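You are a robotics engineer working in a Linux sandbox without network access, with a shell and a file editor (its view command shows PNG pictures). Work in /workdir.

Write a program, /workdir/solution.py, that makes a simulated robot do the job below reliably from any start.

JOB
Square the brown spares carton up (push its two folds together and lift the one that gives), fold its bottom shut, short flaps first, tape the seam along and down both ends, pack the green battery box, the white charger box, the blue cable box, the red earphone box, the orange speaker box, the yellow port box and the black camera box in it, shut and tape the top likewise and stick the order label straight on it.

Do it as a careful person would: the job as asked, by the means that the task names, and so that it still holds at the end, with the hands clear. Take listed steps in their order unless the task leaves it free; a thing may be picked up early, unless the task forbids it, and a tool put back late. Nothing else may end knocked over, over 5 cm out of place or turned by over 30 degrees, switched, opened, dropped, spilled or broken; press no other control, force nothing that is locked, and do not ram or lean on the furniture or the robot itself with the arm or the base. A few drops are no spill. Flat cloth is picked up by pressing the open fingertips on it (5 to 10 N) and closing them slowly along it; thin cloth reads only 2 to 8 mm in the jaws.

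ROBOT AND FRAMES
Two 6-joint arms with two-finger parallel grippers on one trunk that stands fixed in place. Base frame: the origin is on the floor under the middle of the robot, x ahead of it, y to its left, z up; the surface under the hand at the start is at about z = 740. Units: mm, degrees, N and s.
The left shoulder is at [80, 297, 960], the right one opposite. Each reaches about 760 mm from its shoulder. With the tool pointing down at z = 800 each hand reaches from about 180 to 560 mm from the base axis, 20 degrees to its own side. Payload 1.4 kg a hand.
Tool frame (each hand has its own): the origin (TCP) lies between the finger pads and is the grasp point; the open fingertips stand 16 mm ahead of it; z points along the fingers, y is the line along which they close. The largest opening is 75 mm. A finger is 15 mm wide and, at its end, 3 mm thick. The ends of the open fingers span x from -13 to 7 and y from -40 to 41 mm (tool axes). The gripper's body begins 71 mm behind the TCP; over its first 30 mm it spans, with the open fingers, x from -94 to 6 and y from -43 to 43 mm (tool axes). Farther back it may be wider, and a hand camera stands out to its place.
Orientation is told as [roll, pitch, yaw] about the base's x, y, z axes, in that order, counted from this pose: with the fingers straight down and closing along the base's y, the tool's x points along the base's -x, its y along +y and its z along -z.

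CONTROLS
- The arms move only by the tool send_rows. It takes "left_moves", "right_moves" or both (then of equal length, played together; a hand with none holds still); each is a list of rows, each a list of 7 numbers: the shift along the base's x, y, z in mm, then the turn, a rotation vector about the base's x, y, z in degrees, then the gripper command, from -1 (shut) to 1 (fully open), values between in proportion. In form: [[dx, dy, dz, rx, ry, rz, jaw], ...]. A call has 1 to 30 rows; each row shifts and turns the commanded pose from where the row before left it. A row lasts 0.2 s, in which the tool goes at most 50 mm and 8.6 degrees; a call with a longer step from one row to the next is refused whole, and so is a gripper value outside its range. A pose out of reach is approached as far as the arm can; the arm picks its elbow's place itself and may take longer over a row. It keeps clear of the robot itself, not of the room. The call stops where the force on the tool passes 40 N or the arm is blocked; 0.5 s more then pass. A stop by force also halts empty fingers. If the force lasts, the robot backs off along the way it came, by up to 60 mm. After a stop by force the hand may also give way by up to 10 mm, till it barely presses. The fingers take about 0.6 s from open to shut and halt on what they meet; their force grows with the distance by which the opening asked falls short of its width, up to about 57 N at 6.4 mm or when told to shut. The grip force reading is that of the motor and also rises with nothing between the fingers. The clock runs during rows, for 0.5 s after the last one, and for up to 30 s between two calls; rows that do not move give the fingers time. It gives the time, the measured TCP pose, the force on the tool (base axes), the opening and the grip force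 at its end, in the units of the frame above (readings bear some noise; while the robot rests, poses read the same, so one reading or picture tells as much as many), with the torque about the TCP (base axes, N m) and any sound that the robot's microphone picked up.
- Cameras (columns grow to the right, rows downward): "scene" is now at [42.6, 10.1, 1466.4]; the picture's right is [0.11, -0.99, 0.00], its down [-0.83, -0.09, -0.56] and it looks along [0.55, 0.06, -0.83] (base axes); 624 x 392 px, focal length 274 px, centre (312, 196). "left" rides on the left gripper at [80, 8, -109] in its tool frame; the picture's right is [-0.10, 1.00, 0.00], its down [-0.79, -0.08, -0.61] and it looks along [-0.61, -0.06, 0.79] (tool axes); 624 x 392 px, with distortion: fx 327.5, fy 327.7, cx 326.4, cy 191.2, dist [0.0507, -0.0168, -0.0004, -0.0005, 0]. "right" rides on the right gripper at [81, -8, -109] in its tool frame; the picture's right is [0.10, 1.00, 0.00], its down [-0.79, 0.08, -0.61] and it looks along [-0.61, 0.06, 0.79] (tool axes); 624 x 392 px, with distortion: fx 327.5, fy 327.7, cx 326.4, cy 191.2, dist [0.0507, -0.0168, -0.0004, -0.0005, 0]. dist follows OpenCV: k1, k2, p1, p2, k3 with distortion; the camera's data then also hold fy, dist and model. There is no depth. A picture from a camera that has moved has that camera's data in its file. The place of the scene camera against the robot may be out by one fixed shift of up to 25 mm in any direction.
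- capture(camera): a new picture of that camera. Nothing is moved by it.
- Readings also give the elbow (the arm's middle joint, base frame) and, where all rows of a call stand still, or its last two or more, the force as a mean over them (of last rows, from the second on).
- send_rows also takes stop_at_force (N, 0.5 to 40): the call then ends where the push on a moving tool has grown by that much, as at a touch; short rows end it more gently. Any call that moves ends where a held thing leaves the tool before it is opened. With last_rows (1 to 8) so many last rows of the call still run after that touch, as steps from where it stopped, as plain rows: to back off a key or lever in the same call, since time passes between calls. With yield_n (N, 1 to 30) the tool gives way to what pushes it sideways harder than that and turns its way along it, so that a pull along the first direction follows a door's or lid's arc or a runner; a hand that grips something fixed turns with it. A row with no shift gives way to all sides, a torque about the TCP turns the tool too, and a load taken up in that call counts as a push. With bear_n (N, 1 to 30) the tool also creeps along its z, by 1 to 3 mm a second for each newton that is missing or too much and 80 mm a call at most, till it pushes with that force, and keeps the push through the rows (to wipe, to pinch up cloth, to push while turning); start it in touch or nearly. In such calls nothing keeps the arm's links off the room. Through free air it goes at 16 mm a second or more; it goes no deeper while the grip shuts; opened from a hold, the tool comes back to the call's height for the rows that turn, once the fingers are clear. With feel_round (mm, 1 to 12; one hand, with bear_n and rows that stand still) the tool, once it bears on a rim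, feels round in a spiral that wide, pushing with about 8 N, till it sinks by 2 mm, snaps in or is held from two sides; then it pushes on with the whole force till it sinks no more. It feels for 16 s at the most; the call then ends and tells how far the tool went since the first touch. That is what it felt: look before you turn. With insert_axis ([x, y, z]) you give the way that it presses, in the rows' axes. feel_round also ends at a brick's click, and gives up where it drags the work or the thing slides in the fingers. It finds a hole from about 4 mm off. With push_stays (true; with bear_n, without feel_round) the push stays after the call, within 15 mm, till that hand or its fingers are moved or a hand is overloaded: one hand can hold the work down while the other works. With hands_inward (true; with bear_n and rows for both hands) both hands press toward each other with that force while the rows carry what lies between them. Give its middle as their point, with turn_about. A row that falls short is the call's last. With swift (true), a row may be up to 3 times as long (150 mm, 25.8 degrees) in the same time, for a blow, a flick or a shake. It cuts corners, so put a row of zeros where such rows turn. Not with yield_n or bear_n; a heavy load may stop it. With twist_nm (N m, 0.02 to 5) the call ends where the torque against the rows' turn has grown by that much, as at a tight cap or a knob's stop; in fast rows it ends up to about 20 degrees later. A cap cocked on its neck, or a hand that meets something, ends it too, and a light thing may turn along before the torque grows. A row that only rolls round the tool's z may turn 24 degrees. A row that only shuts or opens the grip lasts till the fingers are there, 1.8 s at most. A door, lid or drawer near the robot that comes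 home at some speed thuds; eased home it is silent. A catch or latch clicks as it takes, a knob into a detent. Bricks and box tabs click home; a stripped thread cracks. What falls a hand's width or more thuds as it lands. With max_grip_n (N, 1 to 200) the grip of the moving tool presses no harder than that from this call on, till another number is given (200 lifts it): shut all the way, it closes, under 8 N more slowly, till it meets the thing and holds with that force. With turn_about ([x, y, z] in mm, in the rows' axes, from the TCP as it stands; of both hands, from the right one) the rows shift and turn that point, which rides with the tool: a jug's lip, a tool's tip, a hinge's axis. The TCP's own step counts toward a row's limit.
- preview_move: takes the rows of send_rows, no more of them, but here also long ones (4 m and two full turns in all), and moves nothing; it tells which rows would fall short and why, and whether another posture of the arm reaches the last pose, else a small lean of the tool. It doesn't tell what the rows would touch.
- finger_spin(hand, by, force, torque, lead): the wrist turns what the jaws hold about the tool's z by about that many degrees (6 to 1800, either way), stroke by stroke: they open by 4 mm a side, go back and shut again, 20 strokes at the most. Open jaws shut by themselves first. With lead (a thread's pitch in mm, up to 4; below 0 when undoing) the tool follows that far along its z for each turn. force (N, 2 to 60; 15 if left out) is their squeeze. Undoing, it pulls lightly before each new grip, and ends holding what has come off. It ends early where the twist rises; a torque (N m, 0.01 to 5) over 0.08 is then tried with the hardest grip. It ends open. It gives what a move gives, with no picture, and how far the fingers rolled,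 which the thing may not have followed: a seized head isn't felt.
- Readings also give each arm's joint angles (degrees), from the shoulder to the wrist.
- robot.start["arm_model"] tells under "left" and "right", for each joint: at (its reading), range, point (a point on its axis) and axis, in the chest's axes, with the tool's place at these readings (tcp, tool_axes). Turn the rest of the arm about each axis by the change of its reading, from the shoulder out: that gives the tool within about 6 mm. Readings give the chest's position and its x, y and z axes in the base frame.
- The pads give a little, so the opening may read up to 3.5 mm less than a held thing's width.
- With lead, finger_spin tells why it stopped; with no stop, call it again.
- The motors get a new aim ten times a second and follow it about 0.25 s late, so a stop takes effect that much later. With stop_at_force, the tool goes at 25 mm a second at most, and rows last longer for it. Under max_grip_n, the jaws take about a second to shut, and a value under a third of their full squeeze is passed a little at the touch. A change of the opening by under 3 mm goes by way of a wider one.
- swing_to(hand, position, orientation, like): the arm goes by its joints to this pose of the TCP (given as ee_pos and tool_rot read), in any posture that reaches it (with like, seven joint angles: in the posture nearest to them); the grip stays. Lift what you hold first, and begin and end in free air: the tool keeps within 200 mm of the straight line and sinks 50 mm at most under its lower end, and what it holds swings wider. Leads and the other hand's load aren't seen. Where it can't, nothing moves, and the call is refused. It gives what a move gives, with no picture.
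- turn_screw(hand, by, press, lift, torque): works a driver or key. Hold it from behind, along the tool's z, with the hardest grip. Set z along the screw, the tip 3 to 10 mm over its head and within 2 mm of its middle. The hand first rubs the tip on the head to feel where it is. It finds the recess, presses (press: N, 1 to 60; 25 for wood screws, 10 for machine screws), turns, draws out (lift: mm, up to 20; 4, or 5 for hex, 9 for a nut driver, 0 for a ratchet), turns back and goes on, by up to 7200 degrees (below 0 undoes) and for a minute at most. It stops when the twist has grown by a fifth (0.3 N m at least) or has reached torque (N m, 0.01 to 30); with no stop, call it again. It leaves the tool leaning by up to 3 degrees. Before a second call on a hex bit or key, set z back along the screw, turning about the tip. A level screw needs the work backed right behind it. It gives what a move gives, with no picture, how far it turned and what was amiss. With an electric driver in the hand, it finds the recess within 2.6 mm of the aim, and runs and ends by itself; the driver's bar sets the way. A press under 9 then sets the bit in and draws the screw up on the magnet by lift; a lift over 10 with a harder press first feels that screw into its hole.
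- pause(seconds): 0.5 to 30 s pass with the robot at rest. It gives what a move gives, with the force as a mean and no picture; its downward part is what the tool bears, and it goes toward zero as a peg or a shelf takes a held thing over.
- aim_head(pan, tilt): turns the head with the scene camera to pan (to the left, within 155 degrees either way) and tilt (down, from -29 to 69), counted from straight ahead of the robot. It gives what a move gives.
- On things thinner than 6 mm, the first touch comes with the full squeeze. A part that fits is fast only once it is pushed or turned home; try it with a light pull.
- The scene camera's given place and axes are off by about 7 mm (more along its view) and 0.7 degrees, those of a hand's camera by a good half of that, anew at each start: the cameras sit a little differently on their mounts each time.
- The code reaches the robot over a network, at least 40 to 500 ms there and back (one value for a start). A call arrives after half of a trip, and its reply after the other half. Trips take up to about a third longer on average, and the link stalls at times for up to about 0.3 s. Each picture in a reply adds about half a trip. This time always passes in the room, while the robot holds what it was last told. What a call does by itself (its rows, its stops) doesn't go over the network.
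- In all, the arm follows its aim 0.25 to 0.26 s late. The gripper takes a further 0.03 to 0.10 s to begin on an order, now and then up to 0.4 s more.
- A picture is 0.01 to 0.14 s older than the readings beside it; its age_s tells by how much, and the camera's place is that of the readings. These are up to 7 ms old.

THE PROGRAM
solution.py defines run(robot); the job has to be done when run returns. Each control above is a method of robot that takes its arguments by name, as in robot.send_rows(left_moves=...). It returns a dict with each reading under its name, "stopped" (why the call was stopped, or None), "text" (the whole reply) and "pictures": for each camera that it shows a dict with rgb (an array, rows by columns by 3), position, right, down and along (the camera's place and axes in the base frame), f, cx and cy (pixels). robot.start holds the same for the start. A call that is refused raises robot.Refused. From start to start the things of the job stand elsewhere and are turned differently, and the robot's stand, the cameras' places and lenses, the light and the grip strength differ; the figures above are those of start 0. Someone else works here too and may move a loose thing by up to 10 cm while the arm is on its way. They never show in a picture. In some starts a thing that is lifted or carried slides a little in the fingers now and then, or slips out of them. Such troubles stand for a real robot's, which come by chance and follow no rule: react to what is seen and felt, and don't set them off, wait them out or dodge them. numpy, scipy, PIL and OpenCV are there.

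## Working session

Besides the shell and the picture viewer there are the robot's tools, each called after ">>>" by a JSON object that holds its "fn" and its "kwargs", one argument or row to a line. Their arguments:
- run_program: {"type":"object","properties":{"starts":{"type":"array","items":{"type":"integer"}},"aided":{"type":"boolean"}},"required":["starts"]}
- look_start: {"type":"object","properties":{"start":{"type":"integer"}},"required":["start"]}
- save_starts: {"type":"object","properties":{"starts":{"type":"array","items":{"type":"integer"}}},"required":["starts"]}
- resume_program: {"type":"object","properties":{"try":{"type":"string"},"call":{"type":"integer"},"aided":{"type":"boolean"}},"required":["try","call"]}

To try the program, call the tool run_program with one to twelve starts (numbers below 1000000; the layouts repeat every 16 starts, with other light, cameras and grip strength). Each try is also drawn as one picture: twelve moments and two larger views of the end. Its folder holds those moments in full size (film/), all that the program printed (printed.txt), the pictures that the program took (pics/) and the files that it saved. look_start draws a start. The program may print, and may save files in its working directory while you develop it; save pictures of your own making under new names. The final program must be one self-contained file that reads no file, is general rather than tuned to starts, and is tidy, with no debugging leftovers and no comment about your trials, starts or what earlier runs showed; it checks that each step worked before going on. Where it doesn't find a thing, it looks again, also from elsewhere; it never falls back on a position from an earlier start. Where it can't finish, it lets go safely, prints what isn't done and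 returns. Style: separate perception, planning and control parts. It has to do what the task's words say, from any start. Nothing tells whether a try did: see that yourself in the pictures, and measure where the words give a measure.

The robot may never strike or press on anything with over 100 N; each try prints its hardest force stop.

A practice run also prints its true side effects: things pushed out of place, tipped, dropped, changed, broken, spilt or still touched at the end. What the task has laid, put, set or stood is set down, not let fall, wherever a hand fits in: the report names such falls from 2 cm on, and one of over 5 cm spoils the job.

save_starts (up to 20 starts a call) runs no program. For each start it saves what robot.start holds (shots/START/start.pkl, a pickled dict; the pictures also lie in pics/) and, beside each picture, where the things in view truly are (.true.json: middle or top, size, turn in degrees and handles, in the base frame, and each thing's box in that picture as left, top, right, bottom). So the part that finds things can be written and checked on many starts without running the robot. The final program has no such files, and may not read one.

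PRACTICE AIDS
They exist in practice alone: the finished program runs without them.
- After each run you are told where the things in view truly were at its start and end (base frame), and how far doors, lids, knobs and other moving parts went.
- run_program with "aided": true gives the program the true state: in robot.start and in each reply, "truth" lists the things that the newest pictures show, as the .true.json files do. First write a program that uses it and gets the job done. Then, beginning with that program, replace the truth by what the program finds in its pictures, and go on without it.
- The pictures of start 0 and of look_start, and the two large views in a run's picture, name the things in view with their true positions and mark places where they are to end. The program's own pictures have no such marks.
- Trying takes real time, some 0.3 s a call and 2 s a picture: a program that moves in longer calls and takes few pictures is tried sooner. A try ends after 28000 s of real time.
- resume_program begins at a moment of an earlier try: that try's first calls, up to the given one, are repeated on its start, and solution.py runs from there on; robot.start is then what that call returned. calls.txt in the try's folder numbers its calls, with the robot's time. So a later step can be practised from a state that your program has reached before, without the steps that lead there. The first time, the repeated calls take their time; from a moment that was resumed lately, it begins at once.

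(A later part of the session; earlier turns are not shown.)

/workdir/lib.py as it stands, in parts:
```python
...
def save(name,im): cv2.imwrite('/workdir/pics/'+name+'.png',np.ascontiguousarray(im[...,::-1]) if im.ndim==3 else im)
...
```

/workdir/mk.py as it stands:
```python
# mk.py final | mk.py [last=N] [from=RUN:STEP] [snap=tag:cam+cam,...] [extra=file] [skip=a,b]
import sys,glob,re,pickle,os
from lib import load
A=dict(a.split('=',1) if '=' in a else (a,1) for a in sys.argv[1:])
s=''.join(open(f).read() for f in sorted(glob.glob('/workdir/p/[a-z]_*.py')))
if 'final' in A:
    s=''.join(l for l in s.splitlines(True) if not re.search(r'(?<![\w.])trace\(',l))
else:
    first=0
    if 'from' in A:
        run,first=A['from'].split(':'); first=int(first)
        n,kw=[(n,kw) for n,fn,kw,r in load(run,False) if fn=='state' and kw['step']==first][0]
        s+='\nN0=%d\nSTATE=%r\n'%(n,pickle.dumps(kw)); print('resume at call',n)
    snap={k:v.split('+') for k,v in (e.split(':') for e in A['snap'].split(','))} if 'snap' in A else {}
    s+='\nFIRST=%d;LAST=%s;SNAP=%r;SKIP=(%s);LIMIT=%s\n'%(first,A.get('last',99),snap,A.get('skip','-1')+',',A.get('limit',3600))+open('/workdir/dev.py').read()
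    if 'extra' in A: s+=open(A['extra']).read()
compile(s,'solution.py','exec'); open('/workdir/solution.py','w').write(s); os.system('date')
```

View /workdir/pics/o.png

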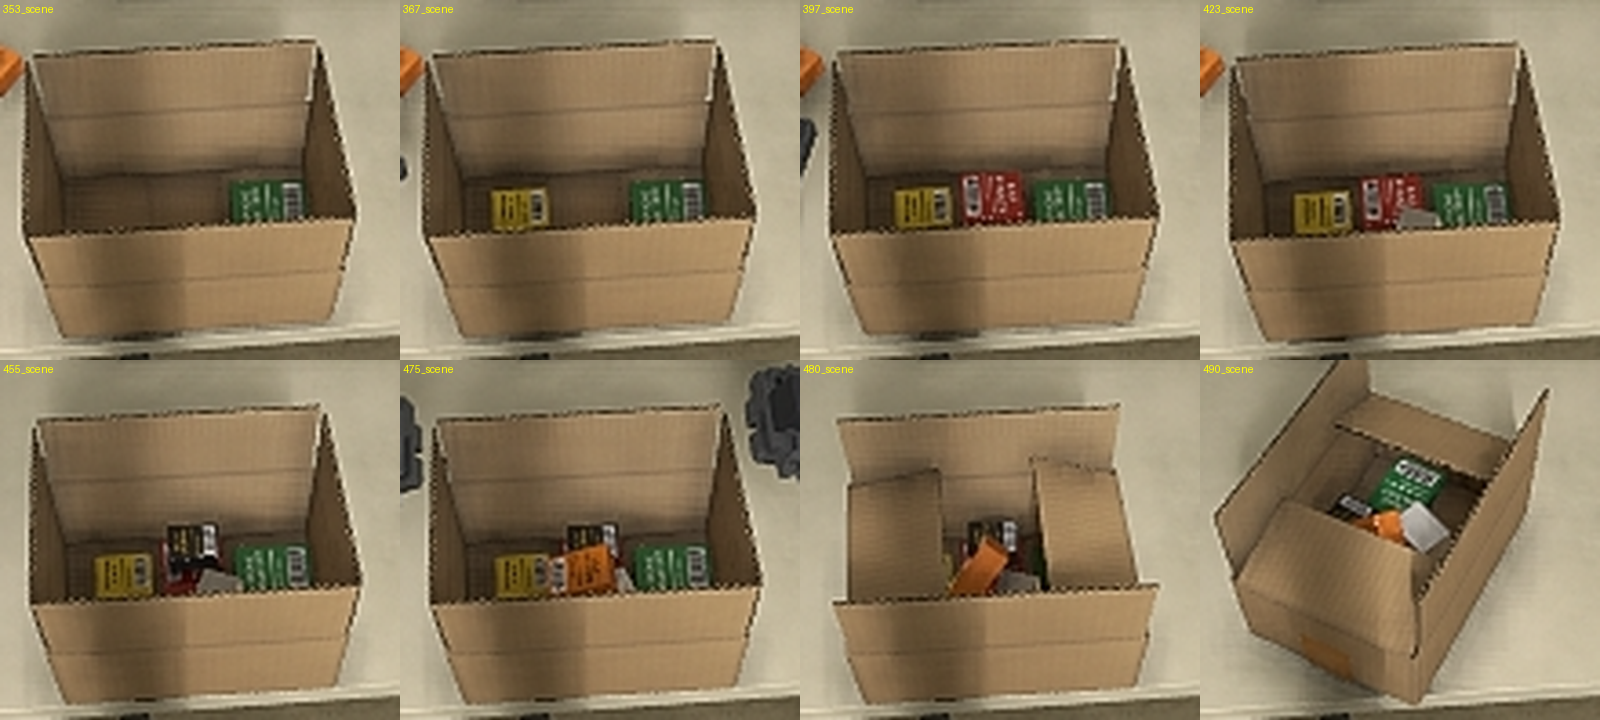

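```bash
cd /workdir && python3 - <<'E'
from PIL import Image, ImageDraw
d='runs/090_start279/pics/'
names=['048_left','064_left','376_left','390_left','392_left','397_scene']
o=Image.new('RGB',(3*520,2*327))
for i,n in enumerate(names):
    im=Image.open(d+n+'.png').convert('RGB')
    if 'scene' in n: im=im.crop((130,110,338,241))
    im=im.resize((520,327),Image.LANCZOS)
    ImageDraw.Draw(im).text((3,3),n,fill=(255,255,0))
    o.paste(im,(520*(i%3),327*(i//3)))
o.save('pics/o.png')
E
grep -n "def find_near_box" -B45 -A22 p/e_find.py; grep -n "def box_grasp" -A32 p/f_moves.py; sed -n 345,440p p/i_job.py
```

```text
111-    """The gun on the table, or None.  Its colours tell on which side it rests, and a fair share of its handle has to show."""
112-    maps = [like_gun(camera) for camera in cameras]
113-    colours = [[like_hue(camera, hue) for hue in (0, 0, TAPE_HUE)] for camera in cameras]
114-
115-    def borne_out(gun):
116-        """How many square cm show in the right colour, less those that do not and a share of those that are hidden."""
117-        return sum((mask * (camera.free * (2 * seen - 0.85) - 0.15)).sum() * (camera.pose.inv()(gun.p)[2] / camera.K[0, 0] / 10) ** 2
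118-                   for camera, shown in zip(cameras, colours) for mask, seen in zip(gun_masks(camera, gun)[0], shown))
119-
120-    def handle_shown(gun):
121-        masks = [gun_masks(camera, gun)[0][0] for camera in cameras]
122-        return max((mask * shown[0]).sum() / max(mask.sum(), 100) for mask, shown in zip(masks, colours))
123-
124-    def at_tilt(tilt):
125-        start, model = level(*near.p[:2], 0, near.yaw) @ Gun.settled(tilt), Gun.parts_beside_plate if tilt == 180 else Gun.parts
126-        _, gun = max((search(camera, seen, model, start, reach, [turn], 4) for camera, seen in zip(cameras, maps) for turn in turns),
127-                     key=lambda found: found[0] + 0.2 * handle_shown(found[1]) + borne_out(found[1]) / 100)
128-        return settle([camera.without(gun_masks(camera, gun)[1]) for camera in cameras], like_gun, Gun.parts, gun)
129-    tried = [at_tilt(tilt) for tilt in (0, *Gun.ROLLED_BACK)]
130-    gun, quality = max(tried, key=lambda found: borne_out(found[0]))
131-    trace("gun", len(cameras), borne_out(gun), quality, handle_shown(gun), gun, Gun.tilt(gun), [(borne_out(g), q) for g, q in tried])
132-    return gun if borne_out(gun) > 10 and quality > 0.3 and handle_shown(gun) > 0.2 else None
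133-
134-
135-def find_label(camera, near, reach, turns):
136-    score, label = search(camera, like_label(camera), Label.parts, near, reach, turns, 3)
137-    label, quality = settle([camera], like_label, Label.parts, label)
138-    trace("label", score, quality, label)
139-    return label if score > 0.33 and quality > 0.4 else None
140-
141-
142-def find_box(camera, box, reach):
143-    """A box that lies within reach of where it is thought to be.  Returns a score (1 at best) and the box in its place."""
144-    def parts(pose):
145-        return [box.at(pose).corners]
146-    seen, pose = like_box(camera, box), box.pose
147-    if reach > 40:
148-        pose = search(camera, seen, parts, pose, reach, range(0, 180, 30), 4)[1]
149-    turned, unturned = (search(camera, seen, parts, Pose(pose.p, box.pose.R), 10 if reach > 40 else reach, turns, 1.5)
150-                        for turns in (range(15, 170, 5), range(-10, 15, 5)))
151-    score, pose = turned if turned[0] > unturned[0] + 0.03 * (reach <= 40) else unturned
152-    x, _ = fit([camera], lambda _: seen, lambda x: parts(pose.moved(*x)), (3, 3, 4), (4, 3, 2))
153-    return score, box.at(pose.moved(*x))
154-
155-
156:def find_near_box(camera, world, box, reach):
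157-    """A box before a hand's camera.  A white one stands out only against the table, and only by a little."""
158-    if box.name == "white":
159-        camera = camera.without([World.leaflet(world.board).corners])
160-        camera.free *= camera.silhouette(World.tiles(world.table, (-10, -9)))
161-        round_it = camera.without([box.corners], 4).colours_at(level(*box.pose.p[:2], TABLE)(grid((-110, 110), (-110, 110), 0)))
162-        blues = [blue for red, blue, _ in round_it - camera.tint if abs(red) < 0.08 and abs(blue) < 0.15]
163-        camera.tint = camera.tint + (0, np.median(blues + [0.0] * 10), 0)
164-    score, box = find_box(camera, box, reach)
165-    shown = camera.silhouette([box.corners])
166-    return score / max((shown * camera.free).sum() / (shown.sum() + 1), 0.65), box
167-
168-
169-def find_boxes(camera, world, names):
170-    """Those of the named boxes that show on the table, other than where they were missed before the last time."""
171-    known = [World.leaflet(world.board), Label.feeder(world.feeder), Gun.blocks(world.gun)[2], *world.boxes.values()]
172-    camera = camera.without([block.corners for block in known] + Label.parts(world.feeder) + world.carton.parts() + Gun.parts(world.gun))
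173-    camera.free *= camera.silhouette(World.tiles(world.table, (0, 35)), 1)
174-    found = {}
175-    for name in sorted(names, key=lambda name: name in ("white", "black")):
176-        taken = [box.corners for box in [*found.values(), *[box for box in world.missed[:-1] if box.name == name]]]
177-        score, box = find_box(camera.without(taken), Box(name, world.table.shifted(UP * Box.SIZES[name][2] / 2)), 500)
178-        trace("boxes", (score, box))
176:def box_grasp(box, turn, pitch):
177-    """The tool's pose in a box's frame."""
178-    half = box.size[2] / 2
179-    high = max(half - 17, 3 + 8 * sin(abs(pitch)) - half)
180-    return touch(rot_z(turn) @ (7 * sin(pitch), 0, high), from_rpy(0, -pitch, turn)).pose
181-
182-
183-def box_width(box, grasp):
184-    """How wide a box is for the fingers."""
185-    along, across = np.abs(grasp.R[:2, 1])
186-    return min((box.size[0] + 16 * across) / max(along, 1e-6), (box.size[1] + 16 * along) / max(across, 1e-6))
187-
188-
189-def reaching(box, grasp, room=22.0):
190-    """The aims well over a box, just over it and round it."""
191-    aim = Aim(box.pose @ grasp, min(box_width(box, grasp) + room, OPEN))
192-    return [aim.shifted(UP * high - aim.pose.R[:, 2] * back) for high, back in ((15, 55), (12, 14), (0, 0))]
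193-
194-
195-def lowering(first, last, box, grasp, lid):
196-    """The way of a held box into the open carton: down the middle, and then over to its place.
197-
198-    The hand leans toward the robot, by the first angle over the flaps and by the last one at the place.
199-    """
200-    along, across, high = lid.inv()(box.pose.p)
201-    over = Carton.FLAP + 20 + box.size[2] / 2 - high
202-    way = []
203-    for inward, up, lean in ((1, over, first), (1, 0.6 * over, 0.65 * first), (0.7, 50, max(last, 0.3 * first)), (0, 36, last), (0, 0, last)):
204-        shift = lid.R @ (-0.14 * along * inward, (0.5 * lean - 0.8 * across) * inward, up + box.size[1] / 2 * sin(lean))
205-        way.append(Aim(Pose(box.pose.p + shift, from_rotvec(lid.R[:, 0] * lean) @ box.pose.R) @ grasp, box_width(box, grasp) + 8))
206-    return way
207-
208-
        self.rest()
        self.world.board = find_board(self.look("scene"), self.world.table)
        self.seek_gun()
        self.world.feeder = self.seek_label()
        self.seek_boxes(Box.SIZES)
        self.work, self.gun_home = self.planner.work_place(), self.world.gun
        self.gun_parking = self.planner.gun_parking(self.work)

    def zones(self):
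        """The room on the table that has to stay clear of boxes."""
        zones = Planner.work_zones(self.work) + [Block(self.planner.open_carton().pose, (265, 200, 200))]
        zones += [Block(block.pose, block.size + 20) for block in Gun.blocks(self.gun_parking)]
        return zones + Planner.squaring_zones(self.planner.flat_place(), self.work)

    def clear(self):
        """Move each box that would be in the way, or could not be reached once the carton stands."""
        for box in sorted(self.world.boxes.values(), key=lambda box: box.pose.p[0]):
            self.attempt(partial(self.clear_away, box.name))

    def clear_away(self, name):
        zones = self.zones()
        for _ in range(4):
            box, later = self.box(name), self.planner.foreseen(name, self.gun_parking)
            if Solids(zones).clearance(box.balls) > 0 and later.within_reach(box) or not self.shift(box, zones, later):
                return

    def shift(self, box, zones, later):
        """Put a box in a better place, or draw it nearer.  Returns whether there was any way to."""
        trace("shifting", box)
        chosen = self.take_box(box.name, lambda box: self.planner.restaging(box, zones, later))
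        if chosen:
            hand, _, place, way = chosen
            self.put(hand, way)
        else:
            chosen = self.planner.slide(self.box(box.name))
            trace("slide", chosen and chosen[::2])
            if chosen is None:
                return False
            hand, on_top, place = chosen
            box = self.box(box.name)
            self.go_alone(hand, on_top(box.top, 0, 45))
            seen = self.see_box(hand, box, 30)
            if seen and np.linalg.norm(seen.top - box.top) < 25:
                self.slide(hand, on_top, *slide_points(seen, place))
        self.rig.pause(0.5)
        self.see_box(hand, place, 120)
        return True

    def slide(self, hand, on_top, start, end, press=5.5, drag=1.0):
        """Draw a thing over the table with the fingertips."""
        self.rig.move(speed=40, rest=2, **{hand: on_top(start, 0, 12)})
        self.arms[hand].trim()
        drawn = on_top(end).pushing(drag * unit(end - start) - press * UP)
        self.rig.move(speed=40, **{hand: [*[on_top(start, force) for force in (1, 3, press, press, press)], drawn, drawn, drawn,
                                          on_top(end, press / 2), on_top(end)]})
        trace("slid", hand)
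        self.rig.move(speed=70, **{hand: on_top(end, 0, 45)})

    # ---- squaring and turning the carton

    def make_room(self):
        """Draw the flat carton away from the gun, if it lies too close to it."""
        for _ in range(3):
            place = self.planner.flat_place()
            if self.world.carton.corner > 12 or place.gap(self.world.carton.ground)[0] < 1:
                return
            on_top, start, end = self.planner.carton_slide(place)
            self.go_alone("left", on_top(start, 0, 45))
            self.slide("left", on_top, start, end, 8.0, 4.0)
            self.see_carton()

    def square(self, creased=False):
        """Raise the walls of the lying carton.  New card springs back, so unless it is creased it is held well past square for a while."""
        self.make_room()
        carton = self.world.carton
        (first, last, brace, cage), rating = self.planner.squaring(carton.ground)
        trace("squaring", brace.args, cage.args, carton.ground.inv()(first.p), rating)
        if rating < -3:
            raise Failed("the hands have no room at the carton's folds")
        if carton.corner < 60:
            self.push_folds(first, last, brace, cage)
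            begin, top = 95, 135
        else:
            last, begin, top = first, carton.corner - 5, 142
            self.go_alone("right", cage(last, begin, 0, 0, 0, 45))
            self.rig.move(right=cage(last, begin))
        top, wait = (112, 2) if creased else (top, 20)
        self.rig.move(speed=60, right=[cage(last, corner, np.interp(corner, (95, 125), (3, 0)), np.interp(corner, (100, 140), (8, 4)))
                                       for corner in np.linspace(begin, top, 5)])
        trace("overbent", "right")
        self.rig.pause(wait)
        corners = np.linspace(top, max(top - 50, 85), 6)[1:]
        self.rig.move(speed=60, right=[cage(last, corner, 0, max(3 - (top - corner) / 12, 0)) for corner in corners]
                      + [cage(last, corners[-1], 0, 0, 30, 50)])
        self.world.carton = Carton.lying(last @ first.inv() @ carton.ground, 90)
        self.see_carton(*[Carton.lying(self.world.carton.ground, corner) for corner in (90, 65, 35, Carton.FLAT)])
```

View /workdir/pics/o.png

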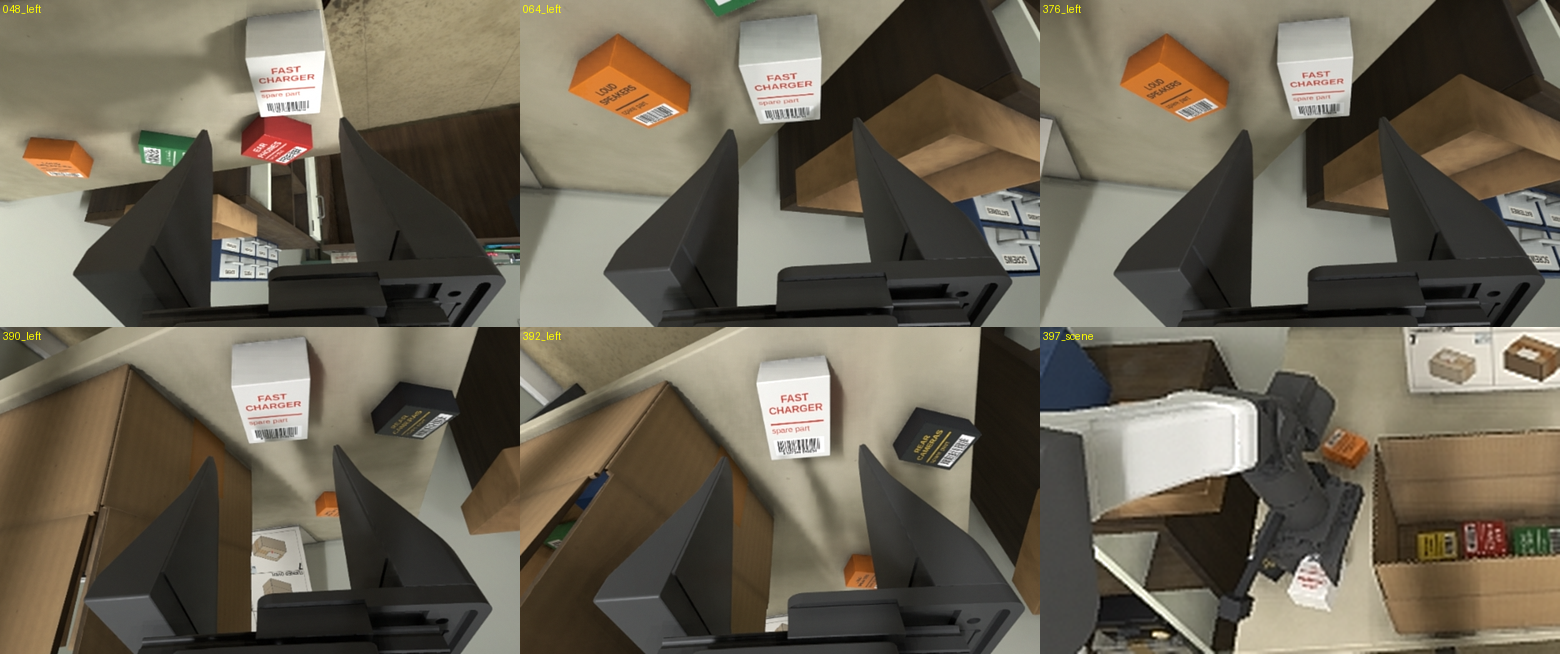

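```bash
cd /workdir && python3 - <<'E'
import glob,os
d='runs/090_start279/'
caps=[l.split() for l in open(d+'calls.txt') if 'capture' in l]
pics=sorted(os.path.basename(f)[:-4] for f in glob.glob(d+'pics/*.png'))[3:]
print(len(caps),len(pics))
for c,p in zip(caps,pics):
    if 350<int(p[:3])<482: print(c[0],c[1],p)
E
awk '$1>=372 && $1<=398' runs/090_start279/calls.txt | tr '\n' ';'; cat p/h_control.py
```

```text
134 134
317 711.5 353_scene
326 734.9 362_left
331 743.9 367_scene
340 767.8 376_left
353 790.0 390_left
355 793.1 392_left
360 802.1 397_scene
380 846.2 418_left
385 855.2 423_scene
394 879.2 432_left
396 881.8 434_left
409 904.0 448_left
411 908.8 450_left
416 917.7 455_scene
436 957.5 475_scene
441 981.8 480_scene
442 982.2 481_left
372 827.8 s send_rows;373 830.3 s send_rows;374 831.4 s send_rows;375 833.0 s send_rows;376 835.5 s send_rows;377 836.7 s send_rows;378 839.6 s send_rows;379 846.0 s send_rows;380 846.2 s capture;381 848.5 s send_rows;382 850.7 s send_rows;383 853.2 s send_rows;384 855.0 s send_rows;385 855.2 s capture;386 861.7 s send_rows;387 864.3 s send_rows;388 866.2 s send_rows;389 867.4 s send_rows;390 869.5 s send_rows;391 871.3 s send_rows;392 873.8 s send_rows;393 879.0 s send_rows;394 879.2 s capture;395 881.6 s send_rows;396 881.8 s capture;397 884.1 s send_rows;398 886.0 s send_rows;# ======================================================================================================
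# Control
# ======================================================================================================

class Arm(ArmModel):
    """Turns aims into commands that allow for the arm's errors, its friction and its softness."""

    FRICTION = vec(0.42, 1.12, 1.0, 1.0, 1.1, 0.97)
    DROOP = vec(0, 0.18, 0.1, 0, 0, 0)

    def __init__(self, hand, start):
        super().__init__(hand)
        self.read(start)
        self.mount = self.read_pose.inv() @ Camera(start["pictures"][hand]).pose
        self.restart(self.width)

    def read(self, readings):
        self.joints = np.delete(np.array(readings[self.hand + "_joint angles"], float), 2)
        self.read_pose = Pose(readings[self.hand + "_ee_pos"], from_rpy(*readings[self.hand + "_tool_rot"]))
        self.width = readings[self.hand + "_gripper_width"]

    def restart(self, jaw):
        """Go on from the measured pose, as the robot does after a stop."""
        self.command, self.sent, self.wanted = self.read_pose, self.joints, self.joints
        self.lead, self.lag = np.zeros(6), np.zeros(6)
        self.aim = Aim(self.kin.forward(self.wanted), jaw)

    def correct(self, errors):
        self.errors, self.kin = errors, Kinematics(self.hand, errors)
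        self.aim = Aim(self.kin.forward(self.wanted), self.aim.jaw)

    def trim(self):
        """Up to the next journey, make up for what more friction than usual holds the joints back by.  The hand must be free."""
        self.lag = np.clip(self.lag + 0.9 * (self.wanted - self.angles), -1, 1)

    @property
    def torque(self):
        """What the joints exert beyond the arm's own weight and friction."""
        return np.radians(self.sent - self.joints - self.lead * self.FRICTION - self.lag + self.DROOP) * self.STIFFNESS

    @property
    def angles(self):
        return self.joints - slack(self.joints, self.lead) - self.FLEX * self.torque

    @property
    def pose(self):
        return self.kin.forward(self.angles)

    @property
    def point(self):
        """Where the working point is."""
        return self.pose(self.aim.at)

    @property
    def miss(self):
        """From where the working point should be to where it is."""
        return self.point - self.aim.pose(self.aim.at)

    @property
    def strain(self):
        """How far the command lies beyond the aim."""
        return self.command.gap(self.aim.pose)[0]

    def push(self):
        """The force that the hand exerts at its working point."""
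        trust = 1 / (np.radians(self.FRICTION) * self.STIFFNESS)
        levers = self.levers(self.angles, self.aim.at)
        return np.linalg.lstsq(levers * trust[:, None], (self.torque - self.burden(self.angles)) * trust, rcond=None)[0]

    def lacking(self, direction):
        """The further force along a direction that would bring the working point to its aim."""
        levers = self.levers(self.angles, self.aim.at) @ direction
        return -self.miss @ direction / np.sum(1000 * levers ** 2 / self.STIFFNESS)

    def step_to(self, aim):
        """The shift and the turn of the command that lead on to an aim."""
        q = self.kin.inverse(aim.pose)
        if self.kin.margin(q) < -6:
            raise Failed(f"the {self.hand} hand cannot reach {aim.pose.p.round()}")
        self.lead = np.clip(self.lead + (q - self.wanted) / 0.25, -1, 1)
        self.wanted, self.aim = q, aim
        q = q + slack(q, self.lead) + self.lead * self.FRICTION + self.lag - self.DROOP + self.give(q, aim)
        self.sent = np.clip(q, self.kin.LOW + vec(1, 1, -1, 0.5, 1, 1), self.kin.HIGH - 0.5)
        before, self.command = self.command, self.nominal.forward(self.sent).shifted((max(0, -self.nominal.off_post(self.sent)), 0, 0))
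        return np.r_[self.command.p - before.p, to_rotvec(self.command.R @ before.R.T)]


class Rig:
    """Both arms."""

    ROW_TIME, ROWS, SETTLING, ROW_SHIFT, ROW_TURN = 0.2, 30, 2, 49.0, 8.4

    def __init__(self, robot):
        self.robot, self.heard = robot, ""
        self.arms = {hand: Arm(hand, robot.start) for hand in HANDS}
        self.adrift = set()

    def call(self, control, **arguments):
        try:
            return getattr(self.robot, control)(**arguments)
        except self.robot.Refused as refusal:
            raise Failed(f"the robot has refused a call: {refusal}") from None

    def take(self, reply):
        self.heard += str(reply.get("heard", ""))
        for arm in self.arms.values():
            arm.read(reply)
        return reply

    def play(self, tracks, **options):
        """Play one aim a row for each hand in tracks."""
        for hand, track in tracks.items():
            kin = self.arms[hand].kin
            if min(kin.margin(kin.inverse(aim.pose)) for aim in track) < -6:
                raise Failed(f"a move of the {hand} hand leads out of its reach")
        rows, strains = {hand: [] for hand in tracks}, []
        for aims in zip(*tracks.values()):
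            steps = [self.arms[hand].step_to(aim) for hand, aim in zip(tracks, aims)]
            parts = 1 + int(max(max(np.linalg.norm(s[:3]) / self.ROW_SHIFT, np.linalg.norm(s[3:]) / self.ROW_TURN) for s in steps))
            for hand, aim, step in zip(tracks, aims, steps):
                rows[hand] += [[*map(float, step / parts), float(np.clip(2 * aim.jaw / OPEN - 1, -1, 1))]] * parts
            strains += [max(self.arms[hand].strain for hand in tracks)] * parts
        ends = self.call_ends(strains)
        for first, last in zip([0] + ends, ends):
            settling = self.SETTLING if last < len(strains) else 0
            self.send({hand: rows[hand][first:last] + [[0.0] * 6 + rows[hand][last - 1][6:]] * settling for hand in rows}, options)

    def call_ends(self, strains):
        """After which rows the calls of a long move end: where no arm sags much, or the robot takes it to be blocked."""
        ends, count = [0], len(strains)
        while count - ends[-1] > self.ROWS:
            last = ends[-1] + self.ROWS - self.SETTLING
            ends.append(min(range(last, max(min(count - self.ROWS, last - 8), ends[-1] + 1) - 1, -1), key=lambda end: max(strains[end - 1], 25)))
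        return ends[1:] + [count]

    def send(self, rows, options):
        reply = self.take(self.call("send_rows", **{hand + "_moves": rows[hand] for hand in rows}, **options))
        halted = [hand for hand in HANDS if reply["stopped"] or f"{hand} hand out of reach" in reply["text"]]
        for hand in halted:
            arm = self.arms[hand]
            arm.restart((rows[hand][-1][6] + 1) * OPEN / 2 if hand in rows else arm.aim.jaw)
            self.adrift.add(hand)
            if f"({hand} hand): the held thing left" in reply["text"]:
                arm.load = Load()
        if halted:
            raise Failed(reply["stopped"] or f"the {halted[0]} hand fell short of its way")

    def move(self, speed=120.0, turn=36.0, rest=0, grip=None, **ways):
        """Lead hands through their aims on straight lines, in step with each other, and rest for some rows."""
        ways = {hand: [way] if isinstance(way, Aim) else list(way) for hand, way in ways.items()}
        tracks = {hand: [self.arms[hand].aim] for hand in ways}
        for index in range(max(map(len, ways.values()))):
            legs = {hand: (tracks[hand][-1], way[min(index, len(way) - 1)]) for hand, way in ways.items()}
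            gaps = [a.pose.gap(b.pose) for a, b in legs.values()]
            count = 1 + int(max(max(far / speed, angle / turn) for far, angle in gaps) / self.ROW_TIME)
            for hand, (a, b) in legs.items():
                tracks[hand] += [a.toward(b, (k + 1) / count) for k in range(count)]
        self.play({hand: track[1:] + track[-1:] * rest for hand, track in tracks.items()}, **({"max_grip_n": grip} if grip else {}))

    def follow(self, paths, jaws, rest=1):
        """Lead hands along paths of postures, easing in and out."""
        length = max(len(path) for path in paths.values()) - 1
        count = math.ceil(length / 2) + 2
        pace = np.minimum(np.minimum(np.arange(count) + 1.5, np.arange(count)[::-1] + 0.8), 3)
        tracks = {}
        for hand, path in paths.items():
            self.arms[hand].lag = np.zeros(6)
            places = np.cumsum(pace) / pace.sum() * (len(path) - 1)
            postures = np.column_stack([np.interp(places, np.arange(len(path)), joint) for joint in path.T])
            tracks[hand] = [Aim(self.arms[hand].kin.forward(q), jaws[hand]) for q in postures]
        self.play({hand: track + track[-1:] * rest for hand, track in tracks.items()})

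    def jaws(self, hand, opening, grip=None):
        """Open or shut a hand where it is.  Returns the opening that it comes to."""
        self.move(rest=3, grip=grip, **{hand: self.arms[hand].aim.opened(opening)})
        return self.arms[hand].width

    def listen(self):
        """What has been heard since the last time."""
        heard, self.heard = self.heard, ""
        return heard

    def pause(self, seconds):
        self.take(self.call("pause", seconds=seconds))

    def anchor(self, hand):
        """Make the robot's commanded pose the same as the one reckoned here.  The hand must be in free air."""
        arm = self.arms[hand]
        orientation = Rotation.from_matrix(arm.command.R @ TOOL_DOWN).as_euler("xyz", degrees=True)
        self.take(self.call("swing_to", hand=hand, position=arm.command.p.tolist(), orientation=orientation.tolist(),
                            like=np.insert(arm.sent, 2, 0).tolist()))
        self.adrift.discard(hand)

    def aim_head(self, pan, tilt):
        self.take(self.call("aim_head", pan=pan, tilt=tilt))

    def picture(self, camera):
        return self.call("capture", camera=camera)["pictures"][camera]
```

```bash
cd /workdir && cat t.sh; cat dev.py | head -120; for r in 064 070 072 074 079 080 081 082; do for d in runs/${r}_*; do [ -f $d/trace.txt ] && grep -a " put \| stowed " $d/trace.txt | grep -a -A1 " put " | grep -av "^--" | paste - - | grep -av "put (0, 0, 0)\|put \[0, 0, 0\]\|put (0 0 0)" | cut -c1-200 | sed "s|^|$d |"; done; done 2>/dev/null | head -20
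```

```text
#!/bin/bash
# t.sh RUN START FROM TO [exclude regex]
awk -v a=$3 -v b=$4 '{n=substr($1,2)+0; if(n>=a&&n<=b)print}' runs/$(printf %03d $1)_start$2/trace.txt | grep -Ev "choose|${5:-XXX}" | sed -E 's/^(#[0-9]+) [0-9]+s/\1/; s/\(real.*//; s/F\[ */F[/g; s/  +/ /g' | cut -c1-${W:-220}

# ---------------------------------------------------------------- dev only
import pickle, traceback, signal, time, os
np.set_printoptions(precision=1,suppress=True,linewidth=200)
class Watchdog(BaseException): pass
class Enough(BaseException): pass
D={'t0':time.time(),'gauge':np.zeros(3),'T':{},'n':globals().get('N0',0),'job':None,'f':None,'out':None,'time':0}
def _dog():
    def bite(*a): raise Watchdog('cpu')
    try: signal.signal(signal.SIGPROF,bite); signal.setitimer(signal.ITIMER_PROF,90,5)
    except ValueError: pass
    if time.time()-D['t0']>LIMIT: raise Watchdog('real time')
def freeze(o):
    if isinstance(o,dict): return {k:freeze(v) for k,v in o.items() if k not in('robot','planner')}
    if isinstance(o,(list,tuple)): return type(o)(freeze(v) for v in o)
    if type(o).__name__ in globals() and hasattr(o,'__dict__'): return {'__c':type(o).__name__,'__d':freeze(o.__dict__)}
    return o
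def thaw(o):
    if isinstance(o,dict):
        if '__c' in o: x=object.__new__(globals()[o['__c']]); x.__dict__.update(thaw(o['__d'])); return x
        return {k:thaw(v) for k,v in o.items()}
    if isinstance(o,(list,tuple)): return type(o)(thaw(v) for v in o)
    return o
def revive(state,robot):
    job=thaw(state); job.rig.robot=robot; job.arms=job.rig.arms; job.planner=Planner(job.world,job.arms)
    for a in job.arms.values(): a.__dict__.setdefault("lag",np.zeros(6))
    return job
def _put(name,kw,r):
    if D['f']: pickle.dump((D['n'],name,kw,r),D['f']); D['f'].flush()
KNOWN=('time_s','left_','right_','chest','head pan','left joints','right joints','stops so far')
class Logged:
    def __init__(s,robot): s._r=robot; s.start=robot.start; s.Refused=robot.Refused; s._log('start',{},robot.start)
    def _log(s,name,kw,r):
        d=dict(r); d['pictures']={c:dict(p,rgb=cv2.imencode('.png',p['rgb'])[1]) for c,p in r.get('pictures',{}).items()}; _put(name,kw,d)
        D['time']=r.get('time_s',D['time'])
        if name not in('capture','start'):
            D['T']={}; extra=[l for l in r['text'].split('\n') if not l.startswith(KNOWN)]
            if extra: say('!!',' | '.join(extra)[:260],loud=any('heard: rip' not in e and 'heard: snap' not in e for e in extra))
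        else:
            for t in r.get('truth') or []: D['T'][t['name'].replace('brown spares ','')]=t
    def __getattr__(s,name):
        fn=getattr(s._r,name)
        def call(**kw):
            D['n']+=1; _dog(); r=fn(**kw); s._log(name,kw,r); return r
        return call
def say(*a,loud=False):
    line='#%d %ds '%(D['n'],D['time'])+' '.join(a)
    if D['out']: D['out'].write(line+'\n'); D['out'].flush()
    if loud or not D['out']: print(line)
def true_carton(T):
    P=[];N=[]
    for n,t in T.items():
        w=n.split()
        if w[0]!='carton' or n in('carton inside','carton leaflet'): continue
        if len(w)==1: N.append(('front',0)); P.append(t['centre'])
        elif w[2]=='wall': N.append((w[1],0)); P.append(t['centre'])
        else: N.append((w[1],(1 if w[2]=='top' else -1)*(50.5 if w[1] in('front','back') else 47))); P.append(t['pivot'])
    if len(P)<3: return None
    a=np.mean([180-T[n]['now'] if 'back' in n else T[n]['now'] for n in ('carton back wall','carton left wall','carton right wall') if n in T] or [90])
    e=vec(-cos(a),sin(a),0); m=vec(sin(a),cos(a),0)
    W={'front':-85*e-[0,1.75,0],'back':85*e+[0,1.75,0],'left':[120,0,0]+1.75*m,'right':[-120,0,0]-1.75*m}
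    M=np.array([W[w]+[0,0,z] for w,z in N]); P=np.array(P,float)
    R=Rotation.align_vectors(P-P.mean(0),M-M.mean(0))[0].as_matrix()
    c=Carton(Pose(P.mean(0)-R@M.mean(0),R),a)
    c.named=' '.join(''.join(w[0] for w in n.split()[1:3])+'%.0f'%t['now'] for n,t in sorted(T.items(),key=lambda e:e[0].split()[::-1]) if n.endswith('flap') and abs(t['now'])>2.5)
    return c
def _err(P,name,per,dy):
    t=[t for n,t in D['T'].items() if n.startswith(name[0]) and n.endswith(name[1])]
    return '(e%d,%d,%d/%d)'%(*np.round(P.p-D['gauge']-t[0]['centre']),round(wrap(P.yaw-t[0]['yaw']-dy,per)))+('TILT%d'%t[0]['tilt'] if t[0].get('tilt',0)>4 else '') if t else '(?)'
def fmt(o,tag=''):
    if isinstance(o,str):
        if o in HANDS and tag not in('choose','route','slide') and D['job']: a=D['job'].arms[o]; return '%s(miss%s F%s w%.1f)'%(o[0].upper(),fmt(a.miss),a.push(),a.width)
        return o
    if isinstance(o,Box): return o.name[:3]+'%d,%d'%tuple(o.pose.p[:2])+_err(o.pose,(o.name,' box'),180,90)
    if isinstance(o,Carton):
        t=true_carton(D['T']); s='%s h%d Z%s a%d f%s'%(fmt(o.pose.p),o.lid.yaw,fmt(o.pose.R[:,2]),o.corner,fmt(o.flaps[o.upper]))
        return s+(' TRUE e%s r%s a%d %s'%(fmt(o.pose.p-D['gauge']-t.pose.p),fmt(to_rotvec(o.pose.R@t.pose.R.T)),t.corner,t.named) if t else '')
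    if isinstance(o,Pose): return '%s/%d'%(fmt(o.p),o.yaw)+(_err(o,('red','gun'),360,0) if tag=='gun' else _err(o,('order','label'),180,90) if tag=='label' else '')
    if isinstance(o,Calibration):
        g,tb,_,E=o.unpack(o.x); t=true_carton(D['T'])
        if t: D['gauge']=(Carton.lying(g,2.2).pose.p-t.pose.p)*[1,1,0]
        return 'gauge%s table%s '%(fmt(D['gauge']),fmt(tb.p))+' '.join('%s%s'%(E[h].offset,fmt(E[h].shift)) for h in HANDS)
    if isinstance(o,np.ndarray): return '['+','.join('%d'%round(v) for v in o.ravel())+']'
    if isinstance(o,(list,tuple)): return '('+' '.join(fmt(v,tag) for v in o)+')'
    if isinstance(o,(float,np.floating)): return '%.2f'%o if abs(o)<2 else '%.0f'%o
    return str(o)
def trace(tag,*a):
    if tag=='step':
        job,i,name=a; D['job']=job
        if i<FIRST or i in SKIP: return True
        _put('state',{'step':i,'job':freeze(job),'gauge':D['gauge']},{})
        if i>LAST: raise Enough()
        say('== %d'%i,name,'(real %d cpu %d)'%(time.time()-D['t0'],time.process_time())); return False
    if tag=='stroke':
        lid=a[0]; A=D['job'].arms
        say(tag,a[1],*['%s%s F%s'%(h[0],fmt(lid.inv()(A[h].pose(A[h].aim.at))),lid.R.T@A[h].push()) for h in HANDS[::-1]]); tag=a[1]
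    elif tag=='failed' and not isinstance(a[0],Failed): say('failed CRASH',traceback.format_exc(limit=-2)[-500:],loud=True)
    else: say(tag,*[fmt(o,tag) for o in a])
    if tag in SNAP and D['job']:
        for c in SNAP[tag]: D['job'].look(c)
        t=true_carton(D['T'])
        if t: say('   snap %s h%d Z%s a%d %s'%(fmt(t.pose.p+D['gauge']),t.lid.yaw,fmt(t.pose.R[:,2]*57),t.corner,t.named))
_look=Worker.look
def look(self,name):
    c=_look(self,name); _put('camera',{'name':name,'pose':freeze(c.pose),'tint':c.tint,'free':cv2.imencode('.png',np.uint8(c.free))[1]},{}); return c
Worker.look=look
def run(robot):
    D['f']=open('log.pkl','wb'); D['out']=open('trace.txt','w'); D['t0']=time.time(); _dog(); robot=Logged(robot)
    if 'STATE' in globals(): S=pickle.loads(STATE); job=revive(S['job'],robot); D['gauge']=S['gauge']
    else: job=Job(robot)
    try: job.run()
    except Enough:
        try:
            if 'after' in globals(): after(job)
        except Exception as e: say(repr(e),loud=True)
    except BaseException: say(traceback.format_exc()[-900:],loud=True)
    say('end real %d cpu %d'%(time.time()-D['t0'],time.process_time()),loud=True)
runs/064_start48 #62 113s put R(miss[1,-5,5] F[-0.2  0.7 -1. ] w41.4)	#76 138s put L(miss[1,3,3] F[-0.1 -0.5 -0.9] w53.4)
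runs/064_start48 #138 285s put R(miss[3,-2,3] F[-0.1  0.5 -1.5] w21.9)	#186 388s put R(miss[1,-5,2] F[ 0.2  1.4 -1.2] w22.0)
runs/064_start48 #249 508s put L(miss[3,-2,8] F[ 0.7 -1.4 -2.9] w53.0)	#261 535s put L(miss[6,-5,9] F[ 4.5 -0.8 -7.4] w38.5)
runs/064_start48 #276 560s put L(miss[-1,-3,10] F[ 0.8 -1.1 -2.9] w38.7)	#289 588s put R(miss[-2,5,10] F[ 1.1  0.9 -2.6] w41.3)
runs/064_start48 #302 616s put L(miss[2,-3,8] F[ 0.2  0.2 -1.2] w50.5)	#314 641s put L(miss[3,0,9] F[ 3.1  0.6 -7. ] w45.3)
runs/064_start48 #329 666s put L(miss[0,-3,10] F[ 0.5  0.2 -3.3] w45.0)	#341 691s put L(miss[6,0,10] F[ 2.  -1.5 -4.6] w46.7)
runs/064_start48 #356 719s put L(miss[3,-2,7] F[-0.2  0.3 -0.9] w37.2)	#369 745s put L(miss[-2,-2,5] F[ 0.3  0.3 -1.5] w43.6)
runs/064_start48 #433 889s put R(miss[1,-1,3] F[-0.2  0.8 -1. ] w21.7)	#470 965s == 21 put the tape gun back (real 775 cpu 14)
runs/064_start48 #480 982s put R(miss[-2,-1,2] F[ 0.7  0.2 -1.4] w21.5)	
runs/064_start49 #44 94s put L(miss[-1,4,3] F[ 0.  -0.7 -1.3] w50.3)	#58 116s put L(miss[0,3,3] F[-0.1 -0.5 -1.4] w53.3)
runs/064_start49 #168 355s put R(miss[1,-1,6] F[ 0.4  0.3 -1.7] w22.1)	#217 461s put R(miss[0,-6,7] F[ 1.3  2.3 -3.9] w21.9)
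runs/064_start49 #279 581s put L(miss[0,-3,9] F[ 1.2 -1.2 -2.7] w52.8)	#291 608s put L(miss[-1,1,6] F[ 0.1 -0.2 -3.3] w38.6)
runs/064_start49 #306 633s put L(miss[0,-3,8] F[ 0.7 -0.7 -2.1] w38.8)	#320 662s put R(miss[-4,-6,7] F[ 0.8  0.8 -1.3] w51.6)
runs/064_start49 #335 693s put R(miss[-4,2,6] F[ 0.7  0.  -1.2] w41.4)	#348 722s put L(miss[2,-3,8] F[ 0.6  0.  -1.8] w50.6)
runs/064_start49 #362 750s put L(miss[4,2,5] F[ 2.1 -0.  -2.3] w46.8)	#378 774s put L(miss[0,-4,4] F[ 0.1  0.6 -2. ] w45.3)
runs/064_start49 #393 798s put L(miss[3,-5,9] F[ 0.1  0.6 -2.5] w45.5)	#405 822s put L(miss[2,-1,7] F[ 2.8 -0.8 -6. ] w37.4)
runs/064_start49 #424 851s put L(miss[2,-3,5] F[ 0.2  0.4 -2.4] w37.4)	#446 888s put L(miss[2,-3,7] F[ 1.  -0.2 -2.2] w37.4)
runs/064_start49 #458 913s put L(miss[5,-1,6] F[ 2.4 -0.7 -3.9] w43.3)	#473 940s put L(miss[0,-3,6] F[ 0.6  0.3 -2.7] w43.4)
runs/064_start49 #539 1088s put R(miss[0,-6,6] F[ 1.2  2.3 -3.7] w21.9)	#589 1172s == 21 put the tape gun back (real 889 cpu 18)
runs/064_start49 #599 1189s put R(miss[-3,-6,6] F[ 2.9  0.7 -5.9] w21.9)	
```

```bash
cd /workdir && python3 mk.py last=17 limit=1500
```

```text
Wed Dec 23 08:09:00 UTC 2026
```

>>> {"fn": "run_program", "kwargs": {
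  "starts": [279],
  "aided": true
}}

```text
start 279: the program ran to its end; ended at 965 s after 432 calls; force stops 0; side effects: none; picture: runs/091_start279/film.png
truly, at the start (base frame, mm): brown spares carton middle [523.0, -87.0, 742.0], turned -100.0 degrees; green battery box middle [547.0, 227.0, 749.0], turned 51.0 degrees; brown spares carton inside top [479.0, -79.0, 828.0], turned -100.0 degrees; white charger box middle [379.0, 130.0, 757.0], turned 167.0 degrees; blue cable box middle [722.0, -102.0, 752.0], turned 53.0 degrees; red earphone box middle [421.0, 231.0, 754.0], turned -140.0 degrees; orange speaker box middle [678.0, 191.0, 753.0], turned 149.0 degrees; yellow port box middle [480.0, -414.0, 750.0], turned -116.0 degrees; black camera box middle [743.0, 35.0, 751.0], turned 151.0 degrees; brown spares carton back bottom flap middle [400.0, -237.0, 752.0], turned to 0.0 degrees (shut 90.0, open 0.0); brown spares carton back wall middle [492.0, -254.0, 752.0], turned to 178.0 degrees (shut 90.0, open 0.0); brown spares carton front bottom flap middle [431.0, -70.0, 742.0], turned to 0.0 degrees (shut 90.0, open 0.0); brown spares carton left bottom flap middle [441.0, -36.0, 749.0], turned to 0.0 degrees (shut 90.0, open 0.0); brown spares carton left wall middle [529.0, -52.0, 749.0], turned to 2.0 degrees (shut 90.0, open 0.0); brown spares carton back top flap middle [585.0, -271.0, 752.0], turned to 0.0 degrees (shut 90.0, open 0.0); brown spares carton front top flap middle [615.0, -103.0, 742.0], turned to 0.0 degrees (shut 90.0, open 0.0)
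truly, at the end (base frame, mm): brown spares carton middle [525.0, -14.0, 792.0], turned -90.0 degrees; green battery box middle [464.0, -97.0, 756.0], turned 0.0 degrees; blue cable box middle [405.0, 55.0, 759.0], turned 179.0 degrees; red earphone box middle [476.0, -15.0, 757.0], turned 180.0 degrees; orange speaker box middle [412.0, -24.0, 792.0], turned 180.0 degrees; yellow port box middle [467.0, 51.0, 757.0], turned 178.0 degrees; black camera box middle [476.0, -22.0, 782.0], turned 1.0 degrees; order label middle [779.0, -458.0, 815.0], turned -147.0 degrees; brown spares carton back top flap middle [351.0, -19.0, 886.0], turned to -0.5 degrees (shut 90.0, open 0.0); brown spares carton right top flap middle [436.0, -95.0, 839.0], turned to 90.4 degrees (shut 90.0, open 0.0); brown spares carton right wall middle [437.0, -138.0, 792.0], turned to 87.9 degrees (shut 90.0, open 0.0); brown spares carton left top flap middle [439.0, 63.0, 842.0], turned to 85.9 degrees (shut 90.0, open 0.0); red tape gun middle [450.0, -384.0, 769.0], turned 80.0 degrees; brown spares carton left wall middle [438.0, 106.0, 792.0], turned to 87.9 degrees (shut 90.0, open 0.0); brown spares carton back wall middle [351.0, -19.0, 792.0], turned to 92.1 degrees (shut 90.0, open 0.0); brown spares carton front top flap middle [524.0, -14.0, 886.0], turned to 0.9 degrees (shut 90.0, open 0.0)
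truly, parts that move: brown spares carton back bottom flap turns from 90 (shut) to 0 (open) degrees: 0 at the start, 0 to 90.3 on the way, 90 at the end; brown spares carton back wall turns from 90 (shut) to 0 (open) degrees: 178 at the start, 45 to 178 on the way, 92.1 at the end; brown spares carton front bottom flap turns from 90 (shut) to 0 (open) degrees: 0 at the start, -0.4 to 90.3 on the way, 90 at the end; brown spares carton left bottom flap turns from 90 (shut) to 0 (open) degrees: 0 at the start, 0 to 146.6 on the way, 89.7 at the end; brown spares carton left wall turns from 90 (shut) to 0 (open) degrees: 2 at the start, 2 to 135 on the way, 87.9 at the end; brown spares carton back top flap turns from 90 (shut) to 0 (open) degrees: 0 at the start, -0.6 to 0.5 on the way, -0.5 at the end; brown spares carton front top flap turns from 90 (shut) to 0 (open) degrees: 0 at the start, 0 to 2.3 on the way, 0.9 at the end; brown spares carton left top flap turns from 90 (shut) to 0 (open) degrees: 0 at the start, 0 to 141.3 on the way, 85.9 at the end
#432 963s end real 652 cpu 17
```

```bash
cd /workdir && cat > probe.py <<'E'
def run(robot):
    s=robot.start
    print({k:s[k] for k in s if k.startswith('left_') and 'elbow' not in k and 'moment' not in k})
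    seen={}
    for c in ('left','scene'):
        for t in robot.capture(camera=c).get('truth') or []: seen[t['name']]=t
    for n,t in seen.items():
        if n.endswith(' box'): print(n,t['centre'],t.get('yaw'),t.get('tilt'))
E
cp probe.py solution.py; awk '$1>=355 && $1<=379' runs/090_start279/calls.txt | awk '{printf "%s:%s ",$1,$2}'; W=200 ./t.sh 91 279 255 432 "carton|route" | grep -a "==\|put\|lowered\|stowed\|took" | head -70
```

```text
355:793.1 356:795.4 357:797.6 358:800.1 359:801.9 360:802.1 361:806.8 362:809.7 363:811.6 364:812.8 365:815.4 366:816.5 367:819.0 368:820.2 369:822.7 370:824.1 371:826.6 372:827.8 373:830.3 374:831.4 375:833.0 376:835.5 377:836.7 378:839.6 379:846.0 #270 == 10 pack the green box 
#275 took L(miss[3,1,2] F[-0.3 -0.1 0. ] w53.3) (54 72 54 18)
#280 lowered L(miss[-2,-3,6] F[0.7 -0.4 -1.4] w53.0)
#281 put (0 0 0) L(miss[1,-3,5] F[0.3 -0.1 -1.1] w53.1)
#284 stowed [73,30,-88] gre470,-90(?)
#284 == 11 pack the blue box 
#296 took R(miss[4,2,2] F[-0.2 -0.2 -0. ] w39.6) (53 76 40 24)
#300 lowered R(miss[4,4,0] F[-1.5 -0.8 2.2] w39.6)
#301 put (0 0 0) R(miss[1,3,1] F[-0. -0.5 0.1] w39.7)
#311 took R(miss[2,3,1] F[0.2 -0.3 0. ] w38.7) (40 76 40 24)
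#316 lowered R(miss[1,2,2] F[0.2 0.4 -1.3] w38.7)
#317 put (0 0 0) R(miss[0,2,5] F[0.6 0.8 -2.2] w38.7)
#320 stowed [-73,-31,-86] blu409,55(?)
#320 == 12 pack the yellow box 
#326 took R(miss[-4,-2,1] F[1.1 -0.3 -0.8] w41.6) (42 52 42 20)
#331 lowered R(miss[2,2,4] F[0.7 1. -2.3] w41.2)
#332 put (0 0 0) R(miss[-1,0,2] F[0.4 0.4 -1.3] w41.2)
#335 stowed [-73,30,-88] yel470,55(?)
#335 == 13 pack the red box 
#340 took L(miss[1,0,0] F[-0.1 0. -0.5] w50.6) (52 58 52 28)
#345 lowered L(miss[0,-4,6] F[0.7 0.4 -1.8] w50.6)
#346 put (0 0 0) L(miss[-1,-1,2] F[0.5 0. -0.6] w50.6)
#349 stowed [-4,34,-87] red474,-13(?)
#349 == 14 pack the white box 
#354 took L(miss[2,-2,2] F[0.4 0.3 -0.8] w45.7) (46 62 46 34)
#358 lowered L(miss[-3,-3,1] F[1.1 0.4 -1.7] w45.7)
#359 put (0 0 0) L(miss[2,-5,4] F[0.7 0.5 -1.8] w45.7)
#369 took L(miss[3,-4,-1] F[-0.2 0.7 0.7] w45.4) (46 62 46 34)
#374 lowered L(miss[-2,-4,5] F[0.6 0.5 -1.5] w45.4)
#375 put (0 0 0) L(miss[-3,-2,6] F[0.8 0. -2. ] w45.4)
#378 stowed [12,-30,-84] whi410,-29(?)
#378 == 15 pack the black box 
#383 took L(miss[0,-4,-1] F[-0.3 0.7 1. ] w37.4) (38 48 38 22)
#388 lowered L(miss[-1,-6,6] F[1.2 0.4 -2.2] w37.4)
#389 put (0 0 0) L(miss[-1,-2,2] F[0.4 0.1 -0.6] w37.4)
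#392 stowed [0,34,-62] bla474,-17(?)
#392 == 16 pack the orange box 
#399 took L(miss[-4,1,-2] F[0.3 -0.1 0.3] w55.3) (56 56 44 26)
#403 lowered L(miss[0,0,1] F[0.7 -0.1 -1.2] w55.3)
#404 put (0 0 0) L(miss[0,1,-1] F[-0.2 -0.1 0.4] w55.3)
#414 took L(miss[1,0,2] F[0.1 0.1 -1.7] w43.3) (44 56 44 26)
#419 lowered L(miss[-3,-4,4] F[1. 0.3 -2.1] w43.3)
#420 put (0 0 0) L(miss[-1,-3,7] F[0.7 0.2 -2.4] w43.3)
#423 stowed [4,-28,-54] ora412,-21(?)
#423 == 17 fold the short flaps of the top 
```

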